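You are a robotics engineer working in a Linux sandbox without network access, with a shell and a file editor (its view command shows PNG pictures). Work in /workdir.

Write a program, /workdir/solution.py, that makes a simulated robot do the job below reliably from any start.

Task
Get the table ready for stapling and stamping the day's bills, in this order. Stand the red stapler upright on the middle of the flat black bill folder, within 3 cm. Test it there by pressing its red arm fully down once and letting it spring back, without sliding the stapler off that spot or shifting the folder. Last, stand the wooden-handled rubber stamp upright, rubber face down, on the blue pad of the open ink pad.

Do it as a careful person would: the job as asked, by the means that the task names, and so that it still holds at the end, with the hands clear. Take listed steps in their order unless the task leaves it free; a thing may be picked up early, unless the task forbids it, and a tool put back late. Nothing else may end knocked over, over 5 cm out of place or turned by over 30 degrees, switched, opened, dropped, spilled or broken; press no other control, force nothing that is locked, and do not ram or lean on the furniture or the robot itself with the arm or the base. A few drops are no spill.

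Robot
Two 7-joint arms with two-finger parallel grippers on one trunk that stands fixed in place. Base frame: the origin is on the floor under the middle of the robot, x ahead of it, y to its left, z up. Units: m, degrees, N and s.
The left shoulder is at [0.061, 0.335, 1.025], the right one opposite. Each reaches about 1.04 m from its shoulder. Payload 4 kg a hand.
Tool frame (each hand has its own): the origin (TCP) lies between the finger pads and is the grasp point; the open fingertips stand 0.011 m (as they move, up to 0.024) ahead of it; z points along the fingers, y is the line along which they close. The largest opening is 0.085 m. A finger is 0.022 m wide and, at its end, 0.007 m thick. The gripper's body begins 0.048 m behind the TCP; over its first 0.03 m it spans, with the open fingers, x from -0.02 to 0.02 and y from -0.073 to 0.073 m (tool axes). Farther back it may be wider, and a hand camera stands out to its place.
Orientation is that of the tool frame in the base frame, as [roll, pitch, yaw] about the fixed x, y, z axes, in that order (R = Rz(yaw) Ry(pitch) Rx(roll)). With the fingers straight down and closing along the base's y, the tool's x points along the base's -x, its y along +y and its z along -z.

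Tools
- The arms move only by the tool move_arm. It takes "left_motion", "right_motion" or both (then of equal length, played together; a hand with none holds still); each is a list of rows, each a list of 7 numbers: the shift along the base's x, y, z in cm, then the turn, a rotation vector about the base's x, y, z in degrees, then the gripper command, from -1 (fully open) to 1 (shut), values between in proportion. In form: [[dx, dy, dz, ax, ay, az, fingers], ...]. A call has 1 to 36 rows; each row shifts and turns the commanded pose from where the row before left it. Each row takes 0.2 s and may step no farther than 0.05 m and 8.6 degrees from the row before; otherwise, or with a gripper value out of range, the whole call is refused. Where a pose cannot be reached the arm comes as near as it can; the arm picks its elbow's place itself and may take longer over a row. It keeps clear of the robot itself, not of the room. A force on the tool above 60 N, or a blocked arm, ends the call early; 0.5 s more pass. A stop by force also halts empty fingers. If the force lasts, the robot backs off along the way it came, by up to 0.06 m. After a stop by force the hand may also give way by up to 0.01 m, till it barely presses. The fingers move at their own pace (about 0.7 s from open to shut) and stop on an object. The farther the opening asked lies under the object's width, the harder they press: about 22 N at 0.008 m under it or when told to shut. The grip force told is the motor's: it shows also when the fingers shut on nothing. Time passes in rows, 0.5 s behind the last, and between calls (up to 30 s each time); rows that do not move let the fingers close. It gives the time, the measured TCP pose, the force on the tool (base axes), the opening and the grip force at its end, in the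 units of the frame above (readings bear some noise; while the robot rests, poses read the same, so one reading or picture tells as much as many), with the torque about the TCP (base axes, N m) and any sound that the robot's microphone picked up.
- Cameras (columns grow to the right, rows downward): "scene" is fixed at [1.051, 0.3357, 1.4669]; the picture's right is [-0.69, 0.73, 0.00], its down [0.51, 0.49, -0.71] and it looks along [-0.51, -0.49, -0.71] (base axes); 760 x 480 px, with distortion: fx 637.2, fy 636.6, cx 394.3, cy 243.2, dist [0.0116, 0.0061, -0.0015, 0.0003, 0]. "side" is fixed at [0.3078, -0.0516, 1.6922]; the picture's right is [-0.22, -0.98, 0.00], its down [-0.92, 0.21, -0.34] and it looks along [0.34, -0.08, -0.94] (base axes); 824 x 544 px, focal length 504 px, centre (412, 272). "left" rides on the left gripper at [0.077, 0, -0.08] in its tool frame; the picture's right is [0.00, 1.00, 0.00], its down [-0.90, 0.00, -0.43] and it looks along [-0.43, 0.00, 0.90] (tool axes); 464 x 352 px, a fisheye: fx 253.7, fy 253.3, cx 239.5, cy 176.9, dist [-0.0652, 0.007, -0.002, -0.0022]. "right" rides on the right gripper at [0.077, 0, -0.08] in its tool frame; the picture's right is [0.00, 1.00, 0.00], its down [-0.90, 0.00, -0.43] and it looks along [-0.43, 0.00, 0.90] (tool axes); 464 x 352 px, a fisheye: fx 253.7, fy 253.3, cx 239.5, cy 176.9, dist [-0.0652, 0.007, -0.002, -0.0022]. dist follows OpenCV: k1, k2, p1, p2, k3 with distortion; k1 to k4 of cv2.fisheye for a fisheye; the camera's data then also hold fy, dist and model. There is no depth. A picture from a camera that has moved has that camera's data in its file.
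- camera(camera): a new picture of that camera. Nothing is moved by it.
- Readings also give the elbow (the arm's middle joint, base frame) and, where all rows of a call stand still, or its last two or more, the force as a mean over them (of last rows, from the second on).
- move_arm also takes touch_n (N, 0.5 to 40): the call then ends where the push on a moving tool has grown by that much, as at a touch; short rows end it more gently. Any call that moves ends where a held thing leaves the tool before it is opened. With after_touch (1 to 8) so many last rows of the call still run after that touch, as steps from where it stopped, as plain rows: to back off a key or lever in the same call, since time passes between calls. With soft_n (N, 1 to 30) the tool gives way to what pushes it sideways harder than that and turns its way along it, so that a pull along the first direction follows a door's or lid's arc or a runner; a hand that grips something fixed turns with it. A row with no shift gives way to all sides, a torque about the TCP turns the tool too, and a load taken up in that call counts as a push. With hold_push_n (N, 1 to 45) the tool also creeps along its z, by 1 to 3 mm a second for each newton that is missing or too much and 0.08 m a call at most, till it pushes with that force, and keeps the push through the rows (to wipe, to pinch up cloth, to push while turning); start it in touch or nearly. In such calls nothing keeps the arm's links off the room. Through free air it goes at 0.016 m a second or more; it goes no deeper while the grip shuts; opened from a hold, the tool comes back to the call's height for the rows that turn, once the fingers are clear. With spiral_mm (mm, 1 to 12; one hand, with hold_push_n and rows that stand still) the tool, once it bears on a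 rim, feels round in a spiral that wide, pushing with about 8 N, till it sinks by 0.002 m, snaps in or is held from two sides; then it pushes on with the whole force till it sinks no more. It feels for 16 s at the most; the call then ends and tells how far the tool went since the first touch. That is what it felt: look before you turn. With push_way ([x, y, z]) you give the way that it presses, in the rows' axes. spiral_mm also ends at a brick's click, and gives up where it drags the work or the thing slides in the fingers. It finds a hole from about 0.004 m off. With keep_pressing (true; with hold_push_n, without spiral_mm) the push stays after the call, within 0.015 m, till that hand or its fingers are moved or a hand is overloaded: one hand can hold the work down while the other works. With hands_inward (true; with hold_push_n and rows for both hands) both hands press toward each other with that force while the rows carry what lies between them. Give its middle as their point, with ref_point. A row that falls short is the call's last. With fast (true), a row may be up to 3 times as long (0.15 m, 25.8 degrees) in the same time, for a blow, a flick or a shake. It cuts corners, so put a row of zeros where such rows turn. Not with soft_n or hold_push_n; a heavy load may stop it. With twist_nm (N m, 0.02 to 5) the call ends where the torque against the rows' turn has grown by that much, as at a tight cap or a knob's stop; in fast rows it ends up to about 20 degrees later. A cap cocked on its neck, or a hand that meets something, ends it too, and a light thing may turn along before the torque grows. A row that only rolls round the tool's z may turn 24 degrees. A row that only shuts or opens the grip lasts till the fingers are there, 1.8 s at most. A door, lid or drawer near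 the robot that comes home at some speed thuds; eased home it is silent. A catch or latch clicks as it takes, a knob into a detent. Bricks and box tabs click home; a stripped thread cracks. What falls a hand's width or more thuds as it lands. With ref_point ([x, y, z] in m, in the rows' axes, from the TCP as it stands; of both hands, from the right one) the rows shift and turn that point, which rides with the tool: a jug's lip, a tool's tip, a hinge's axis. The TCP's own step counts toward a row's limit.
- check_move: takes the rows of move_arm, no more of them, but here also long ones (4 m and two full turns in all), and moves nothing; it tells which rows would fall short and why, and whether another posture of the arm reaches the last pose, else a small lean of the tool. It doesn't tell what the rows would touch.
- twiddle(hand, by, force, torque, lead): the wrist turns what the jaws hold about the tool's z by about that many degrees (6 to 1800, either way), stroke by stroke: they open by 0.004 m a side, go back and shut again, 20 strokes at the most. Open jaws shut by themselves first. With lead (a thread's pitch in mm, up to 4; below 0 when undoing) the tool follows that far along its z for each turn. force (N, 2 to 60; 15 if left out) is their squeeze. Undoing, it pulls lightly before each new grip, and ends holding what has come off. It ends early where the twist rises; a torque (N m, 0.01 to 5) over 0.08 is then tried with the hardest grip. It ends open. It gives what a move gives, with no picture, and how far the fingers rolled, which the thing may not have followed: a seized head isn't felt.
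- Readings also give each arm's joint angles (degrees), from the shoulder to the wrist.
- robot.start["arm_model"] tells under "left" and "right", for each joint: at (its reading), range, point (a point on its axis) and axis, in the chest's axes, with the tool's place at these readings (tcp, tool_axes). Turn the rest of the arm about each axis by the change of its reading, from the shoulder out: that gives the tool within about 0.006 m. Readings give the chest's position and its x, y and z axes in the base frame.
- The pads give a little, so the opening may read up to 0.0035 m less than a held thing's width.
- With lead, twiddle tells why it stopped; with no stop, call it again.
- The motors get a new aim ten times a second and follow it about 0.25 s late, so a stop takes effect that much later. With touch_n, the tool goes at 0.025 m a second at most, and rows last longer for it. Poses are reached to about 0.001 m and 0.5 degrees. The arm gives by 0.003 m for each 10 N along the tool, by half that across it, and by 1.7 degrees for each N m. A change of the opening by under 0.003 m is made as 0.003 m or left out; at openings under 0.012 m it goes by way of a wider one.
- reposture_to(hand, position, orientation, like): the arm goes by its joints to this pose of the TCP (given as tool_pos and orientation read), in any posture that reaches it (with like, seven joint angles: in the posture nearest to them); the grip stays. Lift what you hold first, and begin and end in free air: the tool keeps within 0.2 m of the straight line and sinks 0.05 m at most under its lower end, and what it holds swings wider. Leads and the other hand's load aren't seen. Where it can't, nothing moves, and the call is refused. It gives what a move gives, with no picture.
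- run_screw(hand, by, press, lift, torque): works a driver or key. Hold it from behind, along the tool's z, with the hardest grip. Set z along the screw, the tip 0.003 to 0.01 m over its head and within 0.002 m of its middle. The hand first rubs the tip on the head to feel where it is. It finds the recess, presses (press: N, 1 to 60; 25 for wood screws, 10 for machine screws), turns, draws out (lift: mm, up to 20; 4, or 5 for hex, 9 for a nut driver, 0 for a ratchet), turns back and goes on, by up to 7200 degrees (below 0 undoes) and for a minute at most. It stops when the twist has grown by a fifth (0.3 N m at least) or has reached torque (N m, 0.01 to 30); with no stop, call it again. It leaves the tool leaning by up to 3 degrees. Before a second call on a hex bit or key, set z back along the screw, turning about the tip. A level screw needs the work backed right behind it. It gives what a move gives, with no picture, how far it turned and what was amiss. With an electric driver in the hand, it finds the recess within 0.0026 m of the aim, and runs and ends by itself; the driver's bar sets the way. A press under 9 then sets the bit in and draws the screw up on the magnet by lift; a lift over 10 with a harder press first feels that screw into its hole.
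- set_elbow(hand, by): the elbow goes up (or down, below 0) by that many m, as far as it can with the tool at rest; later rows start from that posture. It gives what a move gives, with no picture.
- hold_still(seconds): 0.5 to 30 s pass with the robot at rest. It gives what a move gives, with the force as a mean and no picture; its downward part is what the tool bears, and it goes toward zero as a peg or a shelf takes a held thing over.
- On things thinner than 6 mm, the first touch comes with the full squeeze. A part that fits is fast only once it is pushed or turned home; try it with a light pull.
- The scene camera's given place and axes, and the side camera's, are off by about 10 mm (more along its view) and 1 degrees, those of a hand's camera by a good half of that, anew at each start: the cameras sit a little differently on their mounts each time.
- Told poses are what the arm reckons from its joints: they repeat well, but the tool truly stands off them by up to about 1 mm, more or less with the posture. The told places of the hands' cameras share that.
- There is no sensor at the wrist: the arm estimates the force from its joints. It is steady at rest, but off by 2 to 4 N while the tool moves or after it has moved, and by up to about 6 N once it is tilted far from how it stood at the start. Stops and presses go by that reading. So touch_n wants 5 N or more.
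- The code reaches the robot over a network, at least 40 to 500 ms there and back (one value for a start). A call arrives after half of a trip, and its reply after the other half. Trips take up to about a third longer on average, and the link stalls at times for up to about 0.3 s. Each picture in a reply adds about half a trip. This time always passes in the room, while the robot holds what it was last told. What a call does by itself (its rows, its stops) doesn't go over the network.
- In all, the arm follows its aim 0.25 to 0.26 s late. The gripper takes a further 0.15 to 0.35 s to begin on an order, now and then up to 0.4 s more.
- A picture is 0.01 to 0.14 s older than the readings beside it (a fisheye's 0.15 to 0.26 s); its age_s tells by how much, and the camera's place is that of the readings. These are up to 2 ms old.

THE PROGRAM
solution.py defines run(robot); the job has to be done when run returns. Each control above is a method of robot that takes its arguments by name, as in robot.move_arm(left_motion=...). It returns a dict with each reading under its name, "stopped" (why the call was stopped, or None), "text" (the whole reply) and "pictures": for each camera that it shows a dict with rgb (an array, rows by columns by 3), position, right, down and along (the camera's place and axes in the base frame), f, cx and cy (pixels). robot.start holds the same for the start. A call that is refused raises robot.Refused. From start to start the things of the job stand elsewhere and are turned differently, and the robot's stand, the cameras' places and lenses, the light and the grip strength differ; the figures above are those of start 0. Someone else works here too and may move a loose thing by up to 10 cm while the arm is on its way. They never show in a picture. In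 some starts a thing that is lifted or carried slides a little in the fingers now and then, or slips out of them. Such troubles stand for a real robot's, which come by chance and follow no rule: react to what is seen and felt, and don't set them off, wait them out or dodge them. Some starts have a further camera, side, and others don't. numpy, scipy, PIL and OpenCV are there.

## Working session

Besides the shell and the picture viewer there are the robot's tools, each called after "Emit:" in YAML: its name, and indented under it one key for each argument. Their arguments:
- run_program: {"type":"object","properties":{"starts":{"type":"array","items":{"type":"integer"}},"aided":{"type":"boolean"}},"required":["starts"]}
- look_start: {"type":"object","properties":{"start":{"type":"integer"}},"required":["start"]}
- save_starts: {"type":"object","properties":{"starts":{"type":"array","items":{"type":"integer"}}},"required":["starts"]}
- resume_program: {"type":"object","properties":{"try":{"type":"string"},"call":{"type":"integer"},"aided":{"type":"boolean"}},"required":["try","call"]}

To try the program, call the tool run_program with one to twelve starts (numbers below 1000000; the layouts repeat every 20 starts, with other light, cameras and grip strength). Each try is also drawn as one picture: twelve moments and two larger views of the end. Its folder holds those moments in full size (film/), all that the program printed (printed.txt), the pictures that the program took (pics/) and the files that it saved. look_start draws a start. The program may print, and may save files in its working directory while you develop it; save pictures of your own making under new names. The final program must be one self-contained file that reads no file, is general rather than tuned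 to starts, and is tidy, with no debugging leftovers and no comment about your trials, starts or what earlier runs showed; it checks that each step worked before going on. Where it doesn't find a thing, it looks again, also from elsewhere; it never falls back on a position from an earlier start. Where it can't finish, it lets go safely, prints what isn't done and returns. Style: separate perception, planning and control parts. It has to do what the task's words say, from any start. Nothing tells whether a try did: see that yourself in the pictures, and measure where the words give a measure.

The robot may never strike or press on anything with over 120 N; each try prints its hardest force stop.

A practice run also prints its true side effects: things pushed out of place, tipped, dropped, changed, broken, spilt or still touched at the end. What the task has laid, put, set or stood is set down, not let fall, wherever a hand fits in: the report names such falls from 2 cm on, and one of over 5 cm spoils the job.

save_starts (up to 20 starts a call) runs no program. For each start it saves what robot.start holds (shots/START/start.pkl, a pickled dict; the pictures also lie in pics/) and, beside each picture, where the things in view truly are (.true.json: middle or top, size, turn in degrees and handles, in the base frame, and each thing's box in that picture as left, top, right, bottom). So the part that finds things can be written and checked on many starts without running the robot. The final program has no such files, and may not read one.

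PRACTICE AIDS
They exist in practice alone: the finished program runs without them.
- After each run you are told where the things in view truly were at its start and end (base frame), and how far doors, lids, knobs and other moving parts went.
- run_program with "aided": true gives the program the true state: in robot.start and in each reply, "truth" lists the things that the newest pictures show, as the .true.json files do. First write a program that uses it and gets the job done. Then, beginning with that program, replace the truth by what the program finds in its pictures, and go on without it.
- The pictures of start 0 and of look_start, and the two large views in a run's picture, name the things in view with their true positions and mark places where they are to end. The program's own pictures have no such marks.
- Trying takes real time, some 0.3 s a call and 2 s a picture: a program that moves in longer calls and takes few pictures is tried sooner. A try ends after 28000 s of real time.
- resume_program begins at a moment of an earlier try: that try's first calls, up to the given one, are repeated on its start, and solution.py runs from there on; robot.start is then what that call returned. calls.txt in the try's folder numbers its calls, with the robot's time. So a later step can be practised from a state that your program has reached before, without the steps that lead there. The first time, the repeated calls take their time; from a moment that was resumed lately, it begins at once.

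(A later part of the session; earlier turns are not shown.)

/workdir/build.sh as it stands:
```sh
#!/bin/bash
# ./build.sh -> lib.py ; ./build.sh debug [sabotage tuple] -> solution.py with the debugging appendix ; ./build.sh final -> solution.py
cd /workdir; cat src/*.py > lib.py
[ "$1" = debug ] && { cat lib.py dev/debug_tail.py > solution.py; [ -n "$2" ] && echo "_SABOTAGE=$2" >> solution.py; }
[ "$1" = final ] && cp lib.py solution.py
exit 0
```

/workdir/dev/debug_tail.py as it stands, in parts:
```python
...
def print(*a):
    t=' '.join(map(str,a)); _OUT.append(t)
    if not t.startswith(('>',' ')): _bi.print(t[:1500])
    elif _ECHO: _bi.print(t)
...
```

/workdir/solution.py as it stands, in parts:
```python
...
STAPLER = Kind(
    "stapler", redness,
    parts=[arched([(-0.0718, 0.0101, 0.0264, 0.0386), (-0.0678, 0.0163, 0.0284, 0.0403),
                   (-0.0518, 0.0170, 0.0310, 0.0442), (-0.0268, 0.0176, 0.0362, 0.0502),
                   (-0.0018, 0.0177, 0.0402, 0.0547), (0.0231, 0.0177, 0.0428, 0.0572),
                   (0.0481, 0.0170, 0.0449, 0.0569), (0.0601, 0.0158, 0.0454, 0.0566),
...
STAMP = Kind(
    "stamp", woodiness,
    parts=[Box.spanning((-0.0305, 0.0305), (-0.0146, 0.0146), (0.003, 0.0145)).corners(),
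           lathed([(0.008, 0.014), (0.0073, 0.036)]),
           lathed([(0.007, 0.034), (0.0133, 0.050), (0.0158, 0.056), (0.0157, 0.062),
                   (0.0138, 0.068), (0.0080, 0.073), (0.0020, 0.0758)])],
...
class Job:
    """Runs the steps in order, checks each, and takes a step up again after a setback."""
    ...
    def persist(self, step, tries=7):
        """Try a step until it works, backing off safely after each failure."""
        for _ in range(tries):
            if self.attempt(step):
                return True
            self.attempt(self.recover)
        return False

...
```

```bash
cd /workdir && cat src/e_control.py src/f_job.py
```

```text
# =============================================================================
# Control
# =============================================================================

GRIP_WIDTHS = {STAPLER: 0.035, STAMP: 0.031}
SIDEWAYS_YIELD = 0.0002     # metres that a pressing hand gives way for each newton


class Setback(Exception):
    """A step did not work; the job may take it up again."""


class Hand:
    """Plays moves on one arm and reads its senses."""

    def __init__(self, robot, side):
        self.robot, self.side = robot, side
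        self.arm = Arm(robot.start, side)
        self.reading = robot.start
        self.asked_opening = OPEN

    @property
    def pose(self):
        pose = shift(*self.reading[f"{self.side}_tool_pos"])
        pose[:3, :3] = Rotation.from_euler("xyz", self.reading[f"{self.side}_orientation"], degrees=True).as_matrix()
        return pose

    @property
    def state(self):
        return State(self.arm, self.pose, np.radians(self.reading[f"{self.side}_joint angles"]))

    @property
    def opening(self):
        return self.reading[f"{self.side}_width"]

    @property
    def force(self):
        return np.array(self.reading.get(f"{self.side}_mean force", self.reading[f"{self.side}_contact_force"]))

    def holds(self, kind):
        return abs(self.opening - GRIP_WIDTHS[kind]) < 0.0065

    def _call(self, control, **arguments):
        try:
            self.reading = control(**arguments)
        except self.robot.Refused as refusal:
            raise Setback(f"a move was refused: {refusal}") from refusal

    def _play(self, steps, **options):
        """Play rows of shifts and turns (radians).  Gives the reason if the robot stopped early."""
        fingers = 1 - 2 * self.asked_opening / OPEN
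        rows = [[*map(float, 100 * step[:3]), *map(float, np.degrees(step[3:])), fingers] for step in np.asarray(steps)]
        for first in range(0, len(rows), 36):
            self._call(self.robot.move_arm, **{f"{self.side}_motion": rows[first:first + 36]}, **options)
            if self.reading["stopped"]:
                return self.reading["stopped"]
        return None

    def _steps(self, path):
        poses = [self.pose, *path]
        return [np.r_[end[:3, 3] - start[:3, 3], rotvec_between(start, end)] for start, end in zip(poses, poses[1:])]

    def follow(self, path):
        """Go along a path and check that the hand got to its end."""
        stopped = self._play(self._steps(path) + [np.zeros(6)])
        if stopped or np.linalg.norm(self.pose[:3, 3] - path[-1][:3, 3]) > 0.012:
            raise Setback(f"the {self.side} hand did not finish a move: {stopped or 'it fell short'}")

    def feel_toward(self, end, stride, force=6.0):
        """Go straight toward a pose until something is touched.  Gives whether something was."""
        last_touch = None
        while self._play(self._steps(path_through([self.pose, end], stride)), touch_n=force):
            if "left the tool" in self.reading["stopped"]:
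                raise Setback("the thing slipped out of the fingers")
            # The force reading is noisy in motion, so a touch counts when it repeats at the same place.
            if last_touch is not None and np.linalg.norm(self.pose[:3, 3] - last_touch) < 0.002:
                return True
            last_touch, stride = self.pose[:3, 3], 0.0015
        return False

    def nudge(self, offset):
        """Shift the commanded pose a little, then rest so that the force reads steady."""
        return self._play([np.r_[offset, 0, 0, 0]] + [np.zeros(6)] * 2)

    def raise_elbow(self):
        """Swing the elbow up, away from the table and the trunk, while the tool rests."""
        self._call(self.robot.set_elbow, hand=self.side, by=0.3)

    def set_opening(self, opening):
        if opening != self.asked_opening:
            self.asked_opening = opening
            self._play([np.zeros(6)])

    def view(self, mount):
        picture = self.robot.camera(camera=self.side)["pictures"][self.side]
        return View(picture, mount, self.pose, self.opening)

    def lower_onto(self, place):
        """Lower the held thing until it stands: at about the tool pose `place`, or sooner if it has slid down."""
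        if not (self.feel_toward(shift(z=0.012) @ place, 0.004, force=7.0)
                or self.feel_toward(shift(z=-0.022) @ place, 0.002, force=5.0)):
            raise Setback("the thing met nothing to stand on")

    def lower_to_rest(self):
        """Lower whatever is still in the fingers until it stands on what lies below."""
        if self.opening > 0.01:
            self.feel_toward(shift(z=TABLE_HEIGHT + 0.03 - self.pose[2, 3]) @ self.pose, 0.003)

    def let_go(self):
        if self.asked_opening < SNUG_OPENING:
            self.set_opening(APPROACH_OPENING)
        self.follow(path_through([self.pose, backed(self.pose)], 0.015))
        self.set_opening(OPEN)

    def press_stapler(self, stapler, touch):
        """Push the stapler's arm down till it bottoms out, then let it up.

        `touch` is the tool pose at which the fingers should meet the arm.  The hand follows the arm's
        arc and yields sideways, so that nothing slides.  Gives the share of the stroke that was made.
        """
        lever = STAPLER_PRESS_SPOT - STAPLER_HINGE
        arc = stapler[:3, :3] @ (apply(turn("y", STAPLER_STROKE), lever) - lever)
        stroke, stride = -arc[2], 0.003
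        if self.feel_toward(shift(z=0.004) @ touch, 0.01):
            raise Setback("the fingers met something above the stapler")
        self.nudge(np.zeros(3))
        idle_force, ordered, push = self.force, np.zeros(3), np.zeros(3)
        depths = [touch[2, 3] - self.pose[2, 3]] * 3
        while depths[-1] < stroke + 0.008 and push[2] < 53 and len(depths) < 40:
            give = np.clip(SIDEWAYS_YIELD * push[:2], -0.0015, 0.0015)
            sideways = (depths[-1] - depths[-2]) * arc[:2] / stroke + give
            step = np.r_[sideways * (depths[-1] > -0.002), -stride]
            stopped = self.nudge(step)
            ordered, push = ordered + step, self.force - idle_force
            depths.append(touch[2, 3] - self.pose[2, 3])
            if stopped or (depths[-1] > 0.6 * stroke and depths[-1] - depths[-3] < 0.25 * stride):
                break
        self._play([np.r_[-ordered / 10, 0, 0, 0]] * 10)
        self.follow(path_through([self.pose, backed(touch)], 0.015))
        return depths[-1] / stroke

    def draw_along(self, touch, offsets):
        """Bear lightly on a thing near the tool pose `touch`, and draw the fingertips along some offsets."""
        if not self.feel_toward(shift(z=-0.008) @ touch, 0.004) or self.pose[2, 3] > touch[2, 3] + 0.008:
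            raise Setback("the fingertips did not meet the thing where it was seen")
        start = shift(z=-0.003) @ self.pose
        self.follow([shift(*offset) @ start for offset in offsets])
        self.follow(path_through([self.pose, backed(self.pose)], 0.015))


# =============================================================================
# The job
# =============================================================================

OVERVIEW_POINTS = ((0.6, 0.0), (0.65, -0.08), (0.45, -0.05), (0.8, 0.0), (0.6, 0.2), (0.55, -0.2))


class Job:
    """Runs the steps in order, checks each, and takes a step up again after a setback."""

    def __init__(self, robot):
        self.robot = robot
        self.scene = Scene()
        self.planner = Planner(self.scene)
        self.hands = [Hand(robot, side) for side in ("left", "right")]      # the working hand comes first
        self.parked = set()
        self.load = None            # the kind in the working hand, with its pose in the tool frame
        self.disturbed = set()      # kinds that may have tipped over
        self.set_by_hand = set()    # kinds that were set down, not dropped, when last let go

    @property
    def hand(self):
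        return self.hands[0]

    # ---- moving about ----

    def go(self, move, purpose):
        if move is None:
            raise Setback(f"there is no clear way {purpose}")
        self.hand.follow(move.path)

    def work_with(self, side):
        """Make a hand the working one and move the other out of its way."""
        self.hands.sort(key=lambda hand: hand.side != side)
        idle = self.hands[1]
        if idle.side not in self.parked and not self.park(idle):
            raise Setback(f"the {idle.side} hand can't get out of the way")
        self.parked = {idle.side}

    def park(self, hand):
        """Move a hand up and aside, with its elbow raised if need be.  Gives whether there was a way."""
        move = self.planner.park(hand.state)
        if move is None:
            hand.raise_elbow()
            move = self.planner.park(hand.state)
        if move is not None:
            hand.follow(move.path)
        return move is not None

    # ---- looking ----

    def look(self):
        view = self.hand.view(self.scene.mounts[self.hand.side])
        return self.scene.update(view, self.hand.side, tipped=self.disturbed)

    def study(self, kind, sides=1):
        """Look at a thing from above, from one side or from two, and search the table if it isn't there."""
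        headings, misses = [], 0
        while misses < 4 and len(headings) < 7:
            if kind not in self.scene.things or misses == 2:
                self.search_table([kind])
            distance = 0.18 if headings and not misses and kind is not FOLDER else 0.24
            move = self.planner.viewpoint(self.hand.state, self.scene.things[kind].pose[:3, 3], distance, headings[-2:])
            self.go(move, f"to look at the {kind.name}")
            headings.append(heading(self.hand.pose))
            if not self.look()[kind]:
                misses += 1
            elif sides == 1 or self.scene.seen_from_two_sides(self.scene.things[kind], self.hand.side):
                return
        raise Setback(f"the {kind.name} is not clearly seen")

    def search_table(self, kinds, views=()):
        """Find things anew, with the fixed cameras and with the working hand high over the table."""
        views, headings = [*views, *self.fixed_views()], []
        for x, y in OVERVIEW_POINTS:
            move = self.planner.overview(self.hand.state, np.array([x, y, TABLE_HEIGHT]), headings[-1:])
            if move is None:
                continue
            self.hand.follow(move.path)
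            headings.append(heading(self.hand.pose))
            views.append(self.hand.view(self.scene.mounts[self.hand.side]))
            if len(headings) > 1:
                self.scene.survey(views, kinds, tipped=bool(self.disturbed))
                kinds = [kind for kind in kinds if kind not in self.scene.things]
                if not any(kind in JOB_KINDS for kind in kinds):
                    return
        raise Setback("the " + " and the ".join(kind.name for kind in kinds if kind in JOB_KINDS) + " can't be found")

    def fixed_views(self):
        names = [name for name in self.robot.start["pictures"] if name not in self.scene.mounts]
        return [View(self.robot.camera(camera=name)["pictures"][name]) for name in names]

    def survey_table(self):
        """Lift both hands above everything and find all things."""
        for hand in self.hands:
            top = raised(hand.pose, SAFE_HEIGHT)
            hand.follow(path_through([hand.pose, hand.arm.drawn_in(top, 1.5 * max(0.0, 0.03 - hand.arm.slack(top)))]))
        views = [hand.view(self.scene.mounts[hand.side]) for hand in self.hands]
        self.work_with(self.hand.side)
        self.search_table((TREE, DISPENSER) + JOB_KINDS, views)

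    # ---- picking and placing ----

    def plan_transfer(self, kind, base):
        """A grip that brings the thing onto its base, or else to a spot from where it can be taken anew."""
        states = [hand.state for hand in self.hands]
        for goals in chain([self.planner.goals(kind, base)], self.waypoints(kind, base)):
            for grips in GRIP_SETS[kind]:
                grip, approach = self.planner.transfer(states, kind, grips, goals)
                if grip is not None:
                    return grip, approach
        raise Setback(f"no hand can reach the {kind.name}")

    def waypoints(self, kind, base):
        place = (self.scene.things[kind].pose[:3, 3] + self.scene.things[base].pose[:3, 3]) / 2
        return self.planner.spare_spots(kind, place - [0.1, 0, 0])

    def hover(self, approach, kind):
        """Make a move toward a thing and look at it.  Gives whether it is still where it was."""
        planned = self.scene.things[kind].pose
        self.go(approach, f"to the {kind.name}")
        gone = self.look()[kind] is False
        found = self.scene.things[kind].pose
        return not gone and apart(planned, found) < 0.012 and swing(planned, found) < 8

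    def point_at_stapler(self, plan):
        """Hover over the stapler with shut fingers, as `plan` has it.  Gives the tool pose at which they touch it."""
        if plan(self.hand.state)[0] is None and plan(self.hands[1].state)[0] is not None:
            self.work_with(self.hands[1].side)
            self.study(STAPLER, sides=2)
        planned = self.scene.things[STAPLER].pose
        approach, touch = plan(self.hand.state)
        if not self.hover(approach, STAPLER):
            raise Setback("the stapler is not where it was seen")
        self.hand.set_opening(0.0)
        return self.scene.things[STAPLER].pose @ np.linalg.inv(planned) @ touch

    def roll_stapler_up(self):
        """Roll a stapler that lies on its side back onto its base."""
        self.study(STAPLER, sides=2)
        if self.scene.things[STAPLER].lying:
            touch = self.point_at_stapler(self.planner.roll_up)
            self.hand.draw_along(touch, rolling_arc(self.scene.things[STAPLER].pose))
            self.hand.set_opening(OPEN)
            self.study(STAPLER)
        if self.scene.things[STAPLER].lying:
            raise Setback("the stapler still lies on its side")

    def hover_over(self, kind, base):
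        """Bring the best hand over a thing, following it if it gets moved.  Gives the grip."""
        studied = set()
        for _ in range(7):
            if kind is STAPLER and self.scene.things[kind].lying:
                self.roll_stapler_up()
            grip, approach = self.plan_transfer(kind, base)
            side = approach.end.arm.side
            self.work_with(side)
            if side not in studied:
                studied.add(side)
                self.study(base)
            elif self.scene.seen_from_two_sides(self.scene.things[kind], side) and self.hover(approach, kind):
                return grip
            self.study(kind, sides=2)
        raise Setback(f"the {kind.name} does not stay where it was seen")

    def pick_up(self, kind, base):
        grip = self.hover_over(kind, base)
        hand, thing = self.hand, self.scene.things[kind]
        target = thing.pose @ grip.reach
        hand.set_opening(grip.opening)
        hand.follow(path_through([hand.pose, backed(target)]))
        self.disturbed.add(kind)
        if hand.feel_toward(target, 0.005):
            raise Setback(f"the fingers met something on the way to the {kind.name}")
        if not is_in_place(hand.view(self.scene.mounts[hand.side]), thing):
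            raise Setback(f"the {kind.name} is not between the fingers")
        hand.set_opening(0.0)
        if not hand.holds(kind):
            raise Setback(f"the grip on the {kind.name} is {1000 * hand.opening:.0f} mm wide")
        self.load = kind, np.linalg.inv(grip.hold)
        self.set_by_hand.discard(kind)
        self.go(self.planner.lift(hand.state, *self.load), f"to lift the {kind.name}")

    def check_load(self):
        """See how the held thing sits in the fingers now.  Gives what the picture tells of the other things."""
        (kind, held), hand = self.load, self.hand
        if not hand.holds(kind):
            raise Setback(f"the {kind.name} slipped out of the fingers")
        view = hand.view(self.scene.mounts[hand.side])
        thing = self.scene.things[kind] = self.scene.find_in_hand(view, kind, hand.pose @ held)
        self.load = kind, np.linalg.inv(hand.pose) @ thing.pose
        return self.scene.update(view, hand.side, held=kind)

    def bring_to(self, kind, base):
        """Carry the held thing over its base, following the base if it gets moved, and set it down."""
        self.check_load()
        for _ in range(5):
            carry, goal = self.planner.best_carry(self.hand.state, *self.load, self.planner.goals(kind, base))
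            if carry is None:
                return self.set_aside(self.waypoints(kind, base))
            on_base = np.linalg.inv(self.scene.things[base].pose) @ goal
            self.hand.follow(carry.path)
            if self.check_load()[base] is False:
                raise Setback(f"the {base.name} is not under the {kind.name}")
            goal, thing = self.scene.things[base].pose @ on_base, self.scene.things[kind]
            if apart(thing.pose, goal) < 0.008 and swing(thing.pose, goal) < 6:
                return self.set_down(goal)
        raise Setback(f"the {kind.name} does not stay over the {base.name}")

    def set_down(self, goal):
        (kind, held), hand = self.load, self.hand
        place = goal @ np.linalg.inv(held)
        hand.follow(path_through([hand.pose, raised(place, hand.pose[2, 3])], 0.006, 2.0))
        hand.lower_onto(place)
        self.scene.things[kind], self.load = Thing(kind, goal), None
        self.set_by_hand.add(kind)
        hand.let_go()

    def set_aside(self, spot_lists):
        for spots in spot_lists:
            carry, goal = self.planner.best_carry(self.hand.state, *self.load, spots)
            if carry is not None:
                self.hand.follow(carry.path)
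                self.check_load()
                return self.set_down(goal)
        raise Setback("there is no clear way to put the thing aside")

    def recover(self):
        """After a setback: put down what is held, open the hand and lift it clear."""
        hand = self.hand
        self.attempt(hand.raise_elbow)
        if self.load is not None and hand.holds(self.load[0]):
            self.attempt(lambda: self.set_aside(self.planner.spare_spots(self.load[0], hand.pose[:3, 3])))
        if self.load is not None:
            hand.lower_to_rest()
            (kind, held), self.load = self.load, None
            pose = hand.pose @ held
            level = self.scene.level_under(kind, pose[:3, 3])
            self.scene.things[kind] = Thing(kind, shift(*pose[:2, 3], level) @ turn("z", heading(pose)))
        if hand.pose[2, 3] < TABLE_HEIGHT + 0.12:
            hand.let_go()
        hand.set_opening(OPEN)

    # ---- the steps ----

    def stands_on(self, kind, base):
        """Whether the thing was last seen upright and well placed on its base."""
        thing, under = self.scene.things[kind], self.scene.things[base]
        if not thing.upright:
            return False
        if kind is STAPLER:
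            return apart(thing.pose, under.pose) < 0.018
        foot = apply(np.linalg.inv(under.pose), thing.boxes()[0].corners())
        return bool((np.abs(foot[:, :2]) < [0.048, 0.029]).all())

    def confirm(self, kind, base):
        """Look whether the thing stands on its base."""
        verdicts = self.look()
        for wanted in (base, kind):
            if not verdicts[wanted]:
                self.study(wanted)
        return self.stands_on(kind, base)

    def stand(self, kind, base):
        """Pick a thing up and stand it on its base, unless it has been set there already."""
        missing = [wanted for wanted in (kind, base) if wanted not in self.scene.things]
        if missing:
            self.work_with(self.hand.side)
            self.search_table(missing)
        if kind in self.set_by_hand and self.confirm(kind, base):
            return
        if kind in self.disturbed:
            self.look()
            self.study(kind, sides=2)
        self.pick_up(kind, base)
        self.bring_to(kind, base)
        if not self.confirm(kind, base):
            raise Setback(f"the {kind.name} does not stand well on the {base.name} yet")

    def place_stapler(self):
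        self.stand(STAPLER, FOLDER)

    def test_stapler(self):
        self.stand(STAPLER, FOLDER)
        touch = self.point_at_stapler(self.planner.press)
        if not self.stands_on(STAPLER, FOLDER):
            raise Setback("the stapler has left the middle of the folder")
        share = self.hand.press_stapler(self.scene.things[STAPLER].pose, touch)
        self.hand.set_opening(OPEN)
        if not 0.75 < share < 1.45:
            self.study(STAPLER, sides=2)
            raise Setback(f"the fingers went down by {share:.0%} of the stapler's stroke")

    def place_stamp(self):
        self.stand(STAMP, PAD)

    def withdraw(self):
        if not self.park(self.hand):
            self.hand.follow(path_through([self.hand.pose, shift(z=0.05) @ self.hand.pose]))

    def persist(self, step, tries=7):
        """Try a step until it works, backing off safely after each failure."""
        for _ in range(tries):
            if self.attempt(step):
                return True
            self.attempt(self.recover)
        return False

    @staticmethod
    def attempt(step):
        try:
            step()
            return True
        except (Setback, ArithmeticError, LookupError, ValueError, cv2.error) as setback:
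            print(f"Setback: {setback}.")
            return False

    def run(self):
        steps = [("finding the things", self.survey_table),
                 ("standing the stapler on the folder", self.place_stapler),
                 ("testing the stapler", self.test_stapler),
                 ("checking the stapler's place after the test", self.place_stapler),
                 ("standing the stamp on the ink pad", self.place_stamp),
                 ("checking that the stapler still stands in its place", self.place_stapler)]
        while steps and self.persist(steps[0][1]):
            steps.pop(0)
        self.persist(self.withdraw, tries=2)
        print("Not done: " + "; ".join(name for name, _ in steps) + "." if steps else "The job is done.")


def run(robot):
    Job(robot).run()
```

```bash
cd /workdir && ./build.sh debug && python -c "import solution" && sed -n 80,110p runs/020_start111/calls.txt | cut -c1-200; cat runs/020_start111/printed.txt | head -30
```

```text
80 171.6 s move_arm
81 173.0 s move_arm
82 174.3 s move_arm
83 175.7 s move_arm
84 177.0 s move_arm
85 178.3 s move_arm
86 179.6 s move_arm
87 180.9 s move_arm
88 182.3 s move_arm
89 183.6 s move_arm
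90 184.9 s move_arm
91 186.2 s move_arm
92 188.9 s move_arm
93 191.4 s move_arm
94 193.4 s move_arm
95 193.6 s camera
96 198.4 s move_arm
97 198.6 s camera
98 202.0 s move_arm
99 202.2 s camera
100 208.6 s move_arm
101 208.8 s camera
102 214.5 s move_arm
103 214.7 s camera
104 219.3 s move_arm
105 219.6 s camera
106 223.5 s move_arm
107 223.7 s camera
108 229.3 s move_arm
109 229.5 s camera
110 235.4 s move_arm
Setback: the left hand did not finish a move: stopped in row 10 (left hand): the held thing left the tool; the commanded pose is now the measured one.
Setback: the stamp is not clearly seen.
Setback: no hand can reach the stamp.
Setback: no hand can reach the stamp.
Setback: no hand can reach the stamp.
Setback: no hand can reach the stamp.
Setback: no hand can reach the stamp.
Setback: no hand can reach the stamp.
Not done: standing the stamp on the ink pad; checking that the stapler still stands in its place.
```

```bash
cd /workdir && cat > dev/resume_stamp_tail.py <<'EOF'


def _run_stamp_only(self):
    self.disturbed={STAMP}; self.set_by_hand={STAPLER}
    for step in (self.survey_table,self.place_stamp,self.place_stapler):
        if not self.persist(step): print('FAILED',step); break
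    self.persist(self.withdraw,tries=2)
Job.run=_run_stamp_only
EOF
./build.sh debug && cat dev/resume_stamp_tail.py >> solution.py && python -c "import solution"
```

```text
(no output)
```

Emit:
resume_program:
  try: "020_start111"
  call: 94
  aided: true

```text
start 111: the program ran to its end; ended at 561 s after 168 calls; force stops 0; side effects: stamp tipped; picture: runs/021_start111/film.png
truly, at the start (base frame, m): stapler middle [0.65, 0.029, 0.766], turned -90.0 degrees; bill folder middle [0.425, -0.061, 0.756], turned -176.0 degrees; stapler arm middle [0.65, 0.027, 0.791], turned to -0.0 degrees (shut 0.0, open 9.0); rubber stamp middle [0.579, -0.033, 0.789], turned 34.0 degrees; ink pad top [0.77, -0.138, 0.764], turned 82.0 degrees; napkin dispenser middle [0.575, -0.246, 0.817], turned 166.0 degrees; small potted tree middle [0.615, -0.366, 0.892], turned 180.0 degrees; ink pad middle [0.734, -0.133, 0.758], turned 82.0 degrees
truly, at the end (base frame, m): stapler middle [0.425, -0.06, 0.778], turned -86.0 degrees; bill folder middle [0.426, -0.063, 0.756], turned -176.0 degrees; stapler arm middle [0.425, -0.062, 0.803], turned to -0.0 degrees (shut 0.0, open 9.0); rubber stamp middle [0.596, -0.036, 0.766], turned 61.0 degrees; ink pad top [0.77, -0.138, 0.764], turned 82.0 degrees; small potted tree middle [0.615, -0.366, 0.892], turned 180.0 degrees; napkin dispenser middle [0.575, -0.246, 0.817], turned 166.0 degrees
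truly, parts that move: stapler arm turns from 0 (shut) to 9 (open) degrees: -0 at the start, -0 to 9 on the way, -0 at the end
Setback: there is no clear way to put the thing aside.
Setback: the stamp is not between the fingers.
Setback: the stamp is not between the fingers.
Setback: the stamp is not between the fingers.
Setback: the stamp is not between the fingers.
Setback: the stamp is not between the fingers.
Setback: the stamp is not between the fingers.
FAILED <bound method _trace.<locals>.g of <<run_path>.Job object at 0x7f1fc5fecc20>>
```

```bash
cd /workdir && cat runs/021_start111/debug.txt | cut -c1-230 | head -190
```

```text
> survey_table []
  #1 t196.1 move_arm left n10  pos[0.4213, -0.0102, 1.1199] rpy[180.0, -0.0, 94.0] F[0.3, -0.1, -1.3] w0.0853 g0  
  #2 t197.2 move_arm right n2  pos[0.4089, -0.4847, 1.1201] rpy[-180.0, -0.0, 120.0] F[-0.9, 0.3, 0.7] w0.0853 g0  
  #3 camera left
  #4 camera right
> work_with ['left']
> park ['']
  #5 t199.2 move_arm right n3  pos[0.4081, -0.4854, 1.1197] rpy[-180.0, -0.0, 120.0] F[-0.8, 0.6, 0.5] w0.0853 g0  
> search_table ['', '']
  #6 t201.7 move_arm left n9  pos[0.5888, 0.064, 1.1198] rpy[-180.0, 10.0, 100.0] F[1.5, 0.4, -1.0] w0.0853 g0  
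  #7 camera left
  #8 t206.6 move_arm left n19  pos[0.5141, -0.0803, 1.1202] rpy[180.0, -20.0, 0.0] F[0.1, 1.7, -1.0] w0.0853 g0  
  #9 camera left
    survey 6.6s
      potted tree@(0.618,-0.368,0.750) h0 tilt0 fit0.00 sh0.00 m0.00 ERR(3,-2,0)/0 ttilt0
      napkin dispenser@(0.569,-0.244,0.750) h170 tilt0 fit0.00 sh0.00 m0.00 ERR(-6,2,0)/4 ttilt0
      stapler@(0.416,-0.058,0.750) h94 tilt0 fit0.00 sh0.00 m0.00 ERR(-9,2,-12)/-0 ttilt0
      bill folder@(0.421,-0.054,0.750) h3 tilt0 fit0.00 sh0.00 m0.00 ERR(-5,9,0)/-1 ttilt0
      stamp@(0.528,-0.079,0.766) h37 tilt90 fit0.00 sh0.00 m0.00 ERR(-3,7,0)/3 ttilt89
      ink pad@(0.766,-0.135,0.750) h81 tilt0 fit0.00 sh0.00 m0.00 ERR(-4,3,0)/-1 ttiltNone
> place_stamp []
> stand ['stamp', 'ink pad']
  #10 camera left
    update 0.6s mount[0.0, 0.0, 0.0, 0.0, 0.0, 0.0]
> study ['stamp']
  #11 t216.5 move_arm left n6  pos[0.5285, -0.0792, 1.0052] rpy[180.0, 0.0, 0.0] F[0.7, 0.1, -1.1] w0.0853 g0  
  #12 camera left
    update 0.4s mount[0.0, -0.0, 0.2, -0.0, -0.0, -0.0]
      stamp@(0.545,-0.079,0.766) h34 tilt90 fit0.67 sh1.00 m0.76 ERR(12,6,0)/0 ttilt89
  #13 t221.5 move_arm left n17  pos[0.545, -0.0794, 0.9473] rpy[180.0, -0.0, 100.0] F[0.5, 0.5, -0.1] w0.0853 g0  
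  #14 camera left
    update 0.9s mount[7.0, 4.6, 5.6, -0.2, 0.2, 0.1]
      stapler@(0.425,-0.060,0.762) h93 tilt0 fit0.97 sh1.00 m0.87 ERR(-0,0,0)/-1 ttilt0
      bill folder@(0.426,-0.062,0.750) h3 tilt0 fit0.93 sh0.89 m0.00 ERR(0,1,0)/-1 ttilt0
      stamp@(0.535,-0.087,0.766) h35 tilt90 fit0.66 sh1.00 m0.76 ERR(3,-1,0)/1 ttilt89
> pick_up ['stamp', 'ink pad']
> hover_over ['stamp', 'ink pad']
> plan_transfer ['stamp', 'ink pad']
> waypoints ['stamp', 'ink pad']
    plan transfer 0.0s NONE
    plan transfer 0.0s NONE
    plan transfer 0.1s NONE
    plan transfer 0.0s NONE
    plan transfer 0.0s NONE
    plan transfer 0.4s NONE
    plan transfer 0.0s NONE
    plan transfer 0.0s NONE
    plan best_carry 8.5s ok
    plan transfer 9.2s ok
> work_with ['left']
> study ['ink pad']
  #15 t235.3 move_arm left n9  pos[0.7035, -0.0824, 0.975] rpy[-180.0, 20.0, 140.0] F[-0.1, 0.7, -0.3] w0.0853 g0  
  #16 camera left
    update 0.4s mount[6.5, 4.4, 5.4, -0.2, 0.3, 0.1]
      ink pad@(0.770,-0.139,0.750) h81 tilt0 fit0.96 sh1.00 m0.00 ERR(-0,-1,0)/-1 ttiltNone
> study ['stamp']
  #17 t238.3 move_arm left n7  pos[0.5348, -0.0874, 1.0059] rpy[180.0, 0.0, 120.0] F[0.9, 1.1, -0.7] w0.0853 g0  
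  #18 camera left
    update 0.9s mount[7.1, 4.4, 5.5, -0.2, 0.3, 0.0]
      stapler@(0.425,-0.060,0.762) h93 tilt0 fit0.96 sh1.00 m0.87 ERR(0,0,0)/-1 ttilt0
      bill folder@(0.427,-0.063,0.750) h4 tilt0 fit0.92 sh0.77 m0.00 ERR(1,0,0)/-0 ttilt0
      stamp@(0.536,-0.087,0.766) h35 tilt90 fit0.64 sh1.00 m0.76 ERR(3,-1,0)/1 ttilt89
> plan_transfer ['stamp', 'ink pad']
> waypoints ['stamp', 'ink pad']
    plan transfer 0.0s NONE
    plan transfer 0.0s NONE
    plan transfer 0.1s NONE
    plan transfer 0.0s NONE
    plan transfer 0.0s NONE
    plan transfer 0.3s NONE
    plan transfer 0.0s NONE
    plan transfer 0.0s NONE
    plan best_carry 11.2s NONE
    plan best_carry 8.2s ok
    plan transfer 20.1s ok
> work_with ['left']
> hover ['', 'stamp']
  #19 t262.6 move_arm left n7  pos[0.5392, -0.091, 0.8614] rpy[-180.0, 30.0, 125.0] F[1.9, 1.3, 1.3] w0.0853 g0  
  #20 camera left
    update 0.9s mount[7.0, 4.5, 5.6, -0.2, 0.3, 0.0]
      stamp@(0.536,-0.087,0.766) h33 tilt90 fit0.58 sh1.00 m0.76 ERR(3,-2,0)/-1 ttilt89
  #21 t265.2 move_arm left n1  pos[0.5394, -0.0913, 0.8614] rpy[-180.0, 30.0, 125.0] F[1.8, 1.4, 1.3] w0.0484 g0  
  #22 t266.5 move_arm left n3  pos[0.5393, -0.0915, 0.8614] rpy[-180.0, 30.0, 123.0] F[0.8, 1.0, 0.6] w0.0484 g0  
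  #23 t271.2 move_arm left n20 {'touch_n': 6.0} pos[0.566, -0.1314, 0.779] rpy[180.0, 30.0, 123.0] F[1.1, 1.0, 0.9] w0.0484 g0  
  #24 camera left
  #25 t273.4 move_arm left n1  pos[0.5659, -0.1314, 0.7794] rpy[180.0, 30.0, 123.0] F[1.0, 1.0, 1.0] w0.0313 g39  
  #26 t275.8 move_arm left n8  pos[0.5655, -0.1308, 0.8295] rpy[180.0, 30.0, 123.0] F[0.8, 1.7, -1.2] w0.0313 g39  
> bring_to ['stamp', 'ink pad']
> check_load []
  #27 camera left
    in hand 0.6s stamp@(0.536,-0.086,0.814) h37 tilt89 fit0.64 sh0.85 m0.00 ERR(4,-0,-1)/2 ttilt89 moved[-0.5, 0.9, -2.3] turned[-0.5, -1.5, 3.7]
    update 0.0s mount[7.0, 4.5, 5.6, -0.2, 0.3, 0.0]
    plan best_carry 0.0s NONE
> waypoints ['stamp', 'ink pad']
> set_aside ['']
    plan best_carry 0.0s NONE
    plan best_carry 11.7s NONE
Setback: there is no clear way to put the thing aside.
> recover []
  #28 t290.3 set_elbow left n0 {'hand': 'left', 'by': 0.3} pos[0.5657, -0.1311, 0.8295] rpy[180.0, 30.0, 123.0] F[0.0, 1.6, -1.3] w0.0313 g39  
> set_aside ['']
    plan best_carry 0.0s NONE
    plan best_carry 9.8s ok
  #29 t302.6 move_arm left n8  pos[0.6094, -0.0455, 0.8106] rpy[-179.0, 29.0, 146.0] F[0.1, 0.6, -0.7] w0.0313 g39  
> check_load []
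  #30 camera left
    in hand 0.1s stamp@(0.564,-0.016,0.792) h58 tilt86 fit0.70 sh0.79 m0.00 ERR(3,0,-1)/-1 ttilt87 moved[-0.6, -0.9, -3.9] turned[-3.0, -2.3, -1.5]
    update 0.0s mount[7.0, 4.5, 5.6, -0.2, 0.3, 0.0]
> set_down ['']
  #31 t304.7 move_arm left n5  pos[0.6116, -0.0448, 0.8107] rpy[180.0, 25.0, 148.0] F[-0.1, 1.2, -1.0] w0.0313 g39  
  #32 t306.6 move_arm left n6 {'touch_n': 7.0} pos[0.6123, -0.0448, 0.7924] rpy[180.0, 25.0, 148.0] F[0.6, 1.6, 0.4] w0.0313 g38  
  #33 t309.5 move_arm left n18 {'touch_n': 5.0} pos[0.612, -0.0449, 0.7795] rpy[180.0, 25.0, 147.0] F[0.6, 0.4, 1.5] w0.0313 g39 stopped in row 10 (left hand): the force on the tool changed by as much as was asked; the commanded p
  #34 t311.2 move_arm left n15 {'touch_n': 5.0} pos[0.6121, -0.0449, 0.7795] rpy[-180.0, 26.0, 148.0] F[0.9, 1.3, 1.4] w0.0313 g39 stopped in row 5 (left hand): the force on the tool changed by as much as was asked; the commanded 
  #35 t312.7 move_arm left n1  pos[0.6121, -0.045, 0.7794] rpy[180.0, 25.0, 148.0] F[1.0, 1.7, -0.2] w0.0639 g0  
  #36 t315.2 move_arm left n9  pos[0.5774, -0.0234, 0.8652] rpy[180.0, 25.0, 148.0] F[0.2, 1.1, -1.1] w0.0639 g0  
  #37 t316.5 move_arm left n1  pos[0.5773, -0.0234, 0.8653] rpy[180.0, 25.0, 148.0] F[0.2, 1.1, -1.0] w0.0853 g0  
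  #38 t319.1 move_arm left n9  pos[0.5436, -0.0018, 0.9517] rpy[180.0, 25.0, 148.0] F[0.8, 1.1, -1.5] w0.0853 g0  
> place_stamp []
> stand ['stamp', 'ink pad']
> confirm ['stamp', 'ink pad']
  #39 camera left
    update 0.6s mount[7.0, 3.9, 5.0, -0.2, 0.3, 0.1]
      stapler@(0.425,-0.059,0.762) h93 tilt0 fit0.96 sh0.66 m0.87 ERR(-0,1,0)/-1 ttilt0
      stamp@(0.564,-0.016,0.766) h61 tilt90 fit0.76 sh1.00 m0.00 ERR(2,1,0)/-0 ttilt89
> study ['ink pad']
  #40 t322.4 move_arm left n8  pos[0.7072, -0.0852, 0.9745] rpy[180.0, 20.0, 140.0] F[0.6, 1.3, -0.6] w0.0853 g0  
  #41 camera left
    update 0.5s mount[7.0, 3.9, 5.0, -0.2, 0.3, 0.1]
      ink pad@(0.770,-0.140,0.750) h81 tilt0 fit0.97 sh1.00 m0.00 ERR(0,-2,0)/-1 ttiltNone
  #42 camera left
    update 0.4s mount[7.0, 3.4, 4.9, -0.3, 0.2, 0.1]
      ink pad@(0.770,-0.138,0.750) h81 tilt0 fit0.97 sh1.00 m0.00 ERR(0,0,0)/-1 ttiltNone
> study ['stamp']
  #43 t326.3 move_arm left n7  pos[0.563, -0.0169, 1.0073] rpy[180.0, 0.0, 140.0] F[1.3, 0.8, -0.5] w0.0853 g0  
  #44 camera left
    update 1.1s mount[6.7, 4.2, 4.8, -0.3, 0.3, 0.1]
      stapler@(0.424,-0.060,0.762) h93 tilt0 fit0.97 sh1.00 m0.87 ERR(-1,0,0)/-1 ttilt0
      bill folder@(0.426,-0.062,0.750) h4 tilt0 fit0.89 sh0.83 m0.00 ERR(-0,1,0)/-0 ttilt0
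      stamp@(0.566,-0.017,0.766) h61 tilt90 fit0.66 sh1.00 m0.00 ERR(4,0,0)/0 ttilt89
  #45 t332.0 move_arm left n17  pos[0.566, -0.0171, 0.9457] rpy[-180.0, 0.0, 40.0] F[0.5, 0.5, 0.6] w0.0853 g0  
  #46 camera left
    update 1.3s mount[6.0, 4.1, 4.8, -0.3, 0.4, -0.1]
      stapler@(0.424,-0.060,0.762) h93 tilt0 fit0.95 sh0.83 m0.87 ERR(-1,-0,0)/-1 ttilt0
      bill folder@(0.426,-0.062,0.750) h4 tilt0 fit0.91 sh0.65 m0.00 ERR(-0,1,0)/-0 ttilt0
      stamp@(0.564,-0.018,0.766) h63 tilt90 fit0.66 sh1.00 m0.00 ERR(2,1,0)/2 ttilt89
      ink pad@(0.770,-0.139,0.750) h82 tilt0 fit0.97 sh1.00 m0.00 ERR(0,-1,0)/-0 ttiltNone
> pick_up ['stamp', 'ink pad']
> hover_over ['stamp', 'ink pad']
> plan_transfer ['stamp', 'ink pad']
> waypoints ['stamp', 'ink pad']
    plan best_carry 0.7s NONE
    plan best_carry 0.6s NONE
    plan transfer 1.6s NONE
    plan best_carry 0.7s NONE
    plan best_carry 0.6s NONE
    plan transfer 1.6s NONE
    plan best_carry 0.6s NONE
    plan best_carry 0.0s NONE
    plan best_carry 0.6s NONE
    plan best_carry 0.0s NONE
    plan transfer 2.1s NONE
    plan best_carry 0.0s NONE
    plan best_carry 0.1s NONE
    plan best_carry 0.0s NONE
> work_with ['right']
> park ['']
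  #47 t344.0 move_arm left n18  pos[0.4108, 0.4851, 1.1198] rpy[-180.0, 0.0, 60.0] F[0.9, -0.6, -1.2] w0.0853 g0  
> study ['ink pad']
  #48 t348.6 move_arm right n19  pos[0.7311, -0.1249, 0.9858] rpy[180.0, 10.0, 160.0] F[0.1, 0.5, 1.5] w0.0853 g0  
  #49 camera right
    update 0.2s mount[0.2, 0.2, -1.7, -0.0, 0.0, 0.0]
      ink pad@(0.771,-0.145,0.750) h81 tilt0 fit0.97 sh1.00 m0.00 ERR(1,-7,0)/-1 ttiltNone
> study ['stamp']
  #50 t351.5 move_arm right n8  pos[0.5634, -0.0183, 1.0065] rpy[-180.0, 0.0, 160.0] F[-1.2, -0.2, 0.7] w0.0853 g0  
  #51 camera right
    update 0.7s mount[0.4, 0.1, -1.2, -0.0, 0.0, 0.0]
      stapler@(0.425,-0.066,0.762) h93 tilt0 fit0.94 sh1.00 m0.87 ERR(-0,-6,0)/-1 ttilt0
      bill folder@(0.426,-0.068,0.750) h4 tilt0 fit0.95 sh0.75 m0.00 ERR(-0,-5,0)/-0 ttilt0
      stamp@(0.566,-0.024,0.766) h61 tilt90 fit0.65 sh1.00 m0.00 ERR(4,-6,0)/0 ttilt89
  #52 t356.7 move_arm right n17  pos[0.567, -0.0243, 0.9462] rpy[180.0, -0.0, 60.0] F[-0.7, -0.1, 1.4] w0.0853 g0  
  #53 camera right
    update 1.1s mount[5.3, -3.0, -2.8, -0.1, 0.1, -0.3]
      stapler@(0.423,-0.060,0.762) h94 tilt0 fit0.92 sh0.74 m0.87 ERR(-2,-0,0)/-0 ttilt0
      bill folder@(0.425,-0.062,0.750) h4 tilt0 fit0.91 sh0.71 m0.00 ERR(-1,1,0)/-0 ttilt0
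      stamp@(0.565,-0.018,0.766) h62 tilt90 fit0.70 sh1.00 m0.00 ERR(4,-1,0)/1 ttilt89
      ink pad@(0.770,-0.139,0.750) h81 tilt0 fit0.97 sh1.00 m0.00 ERR(-0,-1,0)/-1 ttiltNone
> plan_transfer ['stamp', 'ink pad']
> waypoints ['stamp', 'ink pad']
    plan best_carry 0.0s NONE
    plan best_carry 0.0s NONE
```

View /workdir/runs/021_start111/film.png

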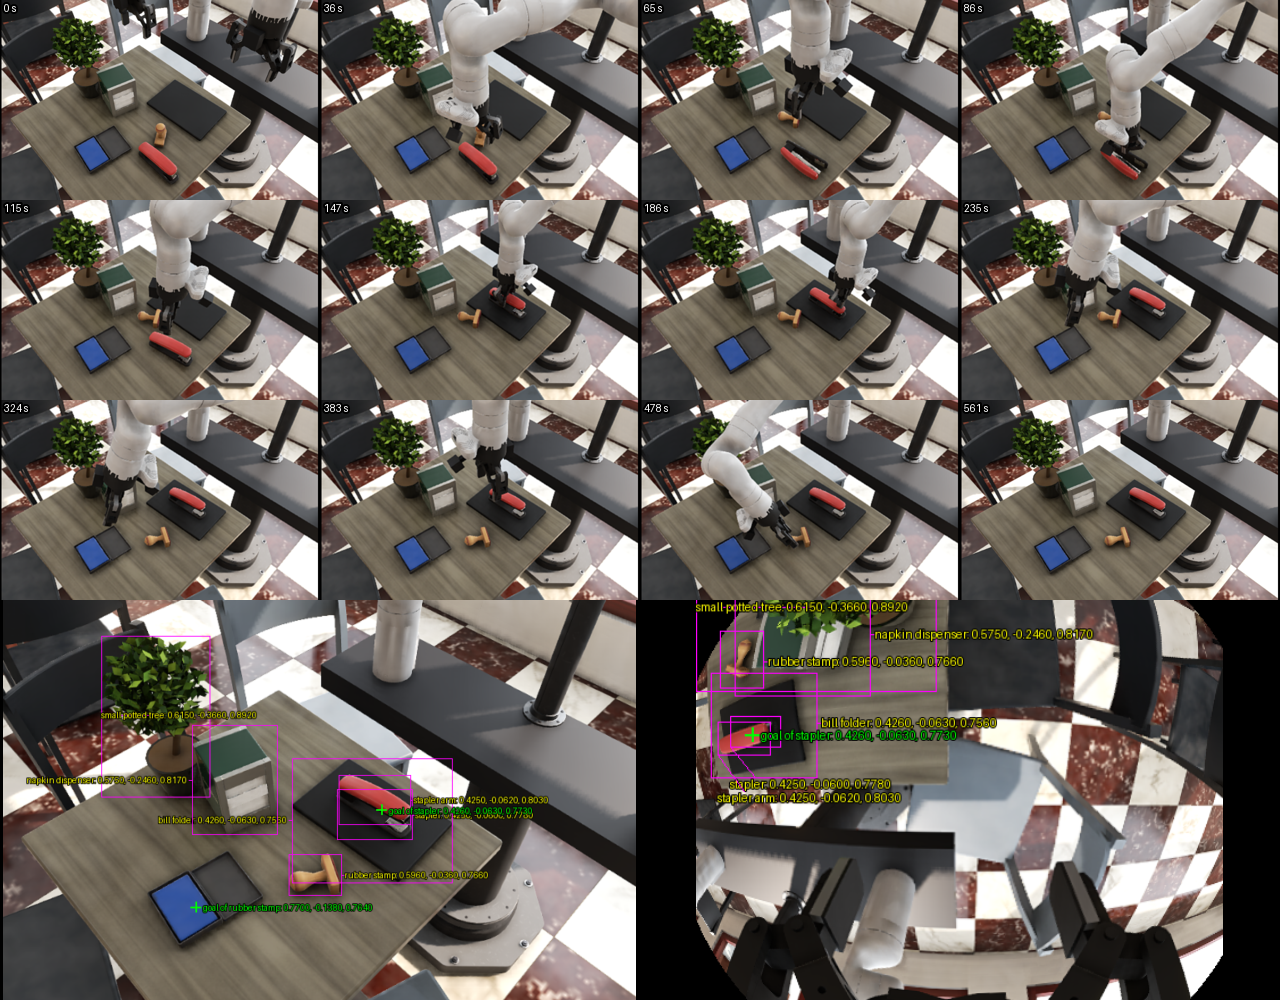

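```bash
cd /workdir && cat runs/021_start111/debug.txt | cut -c1-230 | sed -n 190,290p | grep -v "plan best_carry"; ls runs/021_start111/pics | tail -50 | tr '\n' ' '
```

```text
    plan transfer 0.2s NONE
    plan transfer 0.2s NONE
> work_with ['right']
> hover ['', 'stamp']
  #54 t362.5 move_arm right n13  pos[0.6503, -0.0728, 0.8682] rpy[-170.0, 20.0, -9.0] F[-0.5, 0.5, 2.1] w0.0853 g0  
  #55 camera right
    update 0.5s mount[5.3, -3.0, -2.8, -0.1, 0.1, -0.3]
  #56 t364.8 move_arm right n1  pos[0.6503, -0.0728, 0.8686] rpy[-170.0, 20.0, -10.0] F[-0.5, -0.0, 1.9] w0.0484 g0  
  #57 t366.1 move_arm right n3  pos[0.6499, -0.0724, 0.868] rpy[-169.0, 20.0, -9.0] F[0.2, 0.4, 1.9] w0.0484 g0  
  #58 t371.1 move_arm right n21 {'touch_n': 6.0} pos[0.6223, -0.0499, 0.7795] rpy[-169.0, 20.0, -10.0] F[-1.0, -1.5, 3.1] w0.0484 g0  
  #59 camera right
Setback: the stamp is not between the fingers.
> recover []
  #60 t372.5 set_elbow right n0 {'hand': 'right', 'by': 0.3} pos[0.6225, -0.05, 0.7797] rpy[-169.0, 20.0, -10.0] F[-1.0, -1.4, 3.2] w0.0484 g0  
  #61 t375.0 move_arm right n9  pos[0.6509, -0.0735, 0.8682] rpy[-169.0, 20.0, -10.0] F[-1.5, 1.3, 1.9] w0.0484 g0  
  #62 t376.6 move_arm right n1  pos[0.6509, -0.0735, 0.8681] rpy[-169.0, 20.0, -10.0] F[-1.4, 1.3, 1.9] w0.0853 g0  
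> place_stamp []
> stand ['stamp', 'ink pad']
> confirm ['stamp', 'ink pad']
  #63 camera right
    update 0.3s mount[5.4, -3.0, -2.8, -0.1, 0.1, -0.3]
> study ['ink pad']
  #64 t379.4 move_arm right n7  pos[0.7309, -0.125, 0.987] rpy[180.0, -10.0, -20.0] F[-0.7, 0.7, 0.1] w0.0853 g0  
  #65 camera right
    update 0.6s mount[5.9, -3.4, -2.5, -0.2, 0.1, -0.4]
      ink pad@(0.770,-0.138,0.750) h82 tilt0 fit0.97 sh1.00 m0.00 ERR(0,-0,0)/0 ttiltNone
> study ['stamp']
  #66 t382.8 move_arm right n8  pos[0.5648, -0.0172, 1.0059] rpy[-180.0, 0.0, -20.0] F[-0.2, -0.5, 0.5] w0.0853 g0  
  #67 camera right
    update 1.3s mount[5.8, -3.4, -2.5, -0.2, 0.1, -0.4]
      stamp@(0.564,-0.019,0.766) h61 tilt90 fit0.58 sh1.00 m0.00 ERR(2,-1,0)/0 ttilt89
  #68 camera right
    update 1.2s mount[5.8, -3.4, -2.5, -0.2, 0.1, -0.4]
      stamp@(0.564,-0.019,0.766) h61 tilt90 fit0.66 sh1.00 m0.00 ERR(2,-2,0)/-0 ttilt89
> study ['stamp']
  #69 t387.6 move_arm right n3  pos[0.5644, -0.0195, 1.0057] rpy[-180.0, 0.0, -20.0] F[-1.4, 0.5, 0.1] w0.0853 g0  
  #70 camera right
    update 1.4s mount[5.7, -3.4, -2.6, -0.2, 0.1, -0.4]
      stamp@(0.564,-0.018,0.766) h62 tilt90 fit0.64 sh1.00 m0.00 ERR(2,-0,0)/1 ttilt89
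> pick_up ['stamp', 'ink pad']
> hover_over ['stamp', 'ink pad']
> plan_transfer ['stamp', 'ink pad']
> waypoints ['stamp', 'ink pad']
    plan transfer 0.3s NONE
    plan transfer 0.2s NONE
> work_with ['right']
> study ['ink pad']
  #71 t392.7 move_arm right n8  pos[0.731, -0.1241, 0.9863] rpy[180.0, -10.0, -20.0] F[-1.4, -0.9, 0.5] w0.0853 g0  
  #72 camera right
    update 0.9s mount[5.8, -3.3, -2.6, -0.2, 0.1, -0.4]
      ink pad@(0.771,-0.138,0.750) h82 tilt0 fit0.96 sh1.00 m0.00 ERR(1,-0,0)/-0 ttiltNone
> study ['stamp']
  #73 t396.3 move_arm right n8  pos[0.564, -0.0178, 1.0063] rpy[-180.0, 0.0, -20.0] F[1.2, 0.7, 0.4] w0.0853 g0  
  #74 camera right
    update 1.5s mount[5.8, -3.2, -2.6, -0.2, 0.1, -0.4]
      stamp@(0.566,-0.019,0.781) h62 tilt77 fit0.78 sh1.00 m0.00 ERR(3,-1,23)/1 ttilt89
> plan_transfer ['stamp', 'ink pad']
> waypoints ['stamp', 'ink pad']
> work_with ['right']
> hover ['', 'stamp']
  #75 t400.5 move_arm right n7  pos[0.6462, -0.0868, 0.8755] rpy[-162.0, 25.0, -17.0] F[-2.0, -0.7, 0.3] w0.0853 g0  
  #76 camera right
    update 0.7s mount[6.1, -3.1, -2.4, -0.2, 0.1, -0.4]
  #77 t402.8 move_arm right n1  pos[0.6462, -0.0868, 0.8759] rpy[-162.0, 25.0, -17.0] F[-2.0, -0.7, 0.5] w0.0645 g0  
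  #78 t404.2 move_arm right n3  pos[0.6442, -0.0854, 0.8765] rpy[-162.0, 25.0, -17.0] F[-1.6, -1.5, -0.6] w0.0645 g0  
  #79 t409.1 move_arm right n21 {'touch_n': 6.0} pos[0.6161, -0.0472, 0.7938] rpy[-162.0, 25.0, -17.0] F[-1.2, -1.2, 1.1] w0.0645 g0  
  #80 camera right
Setback: the stamp is not between the fingers.
> recover []
  #81 t410.9 set_elbow right n0 {'hand': 'right', 'by': 0.3} pos[0.6163, -0.0472, 0.7941] rpy[-162.0, 25.0, -17.0] F[-1.2, -0.7, 0.7] w0.0645 g0  
  #82 t413.4 move_arm right n9  pos[0.645, -0.086, 0.8756] rpy[-162.0, 25.0, -17.0] F[-1.9, 2.6, -1.4] w0.0645 g0  
  #83 t414.9 move_arm right n1  pos[0.6449, -0.0859, 0.8755] rpy[-162.0, 25.0, -17.0] F[-1.8, 2.6, -1.3] w0.0853 g0  
> place_stamp []
> stand ['stamp', 'ink pad']
> confirm ['stamp', 'ink pad']
  #84 camera right
    update 0.5s mount[6.1, -3.0, -2.4, -0.2, 0.1, -0.4]
> study ['ink pad']
  #85 t418.1 move_arm right n8  pos[0.731, -0.1245, 0.9866] rpy[-180.0, -10.0, -20.0] F[-2.0, -0.2, 0.3] w0.0853 g0  
  #86 camera right
    update 0.7s mount[6.1, -3.2, -2.4, -0.2, 0.1, -0.4]
      ink pad@(0.770,-0.138,0.750) h82 tilt0 fit0.98 sh1.00 m0.00 ERR(0,-0,0)/-0 ttiltNone
> study ['stamp']
  #87 t421.5 move_arm right n8  pos[0.5637, -0.0185, 1.0203] rpy[180.0, 0.0, -20.0] F[-1.1, 0.7, -0.2] w0.0853 g0  
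  #88 camera right
    update 0.6s mount[6.1, -3.2, -2.4, -0.2, 0.1, -0.4]
      stamp@(0.565,-0.019,0.781) h62 tilt77 fit0.76 sh1.00 m0.00 ERR(3,-1,23)/1 ttilt89
  #89 camera right
    update 0.7s mount[6.1, -3.3, -2.4, -0.2, 0.1, -0.4]
241_right.json 241_right.png 242_right.json 242_right.png 244_right.json 244_right.png 246_right.json 246_right.png 248_right.json 248_right.png 250_right.json 250_right.png 255_right.json 255_right.png 259_right.json 259_right.png 261_right.json 261_right.png 263_right.json 263_right.png 264_right.json 264_right.png 266_right.json 266_right.png 268_right.json 268_right.png 270_right.json 270_right.png 273_right.json 273_right.png 277_right.json 277_right.png 281_right.json 281_right.png 283_right.json 283_right.png 285_right.json 285_right.png 286_right.json 286_right.png 289_right.json 289_right.png 291_right.json 291_right.png 293_right.json 293_right.png 295_right.json 295_right.png 299_right.json 299_right.png 
```

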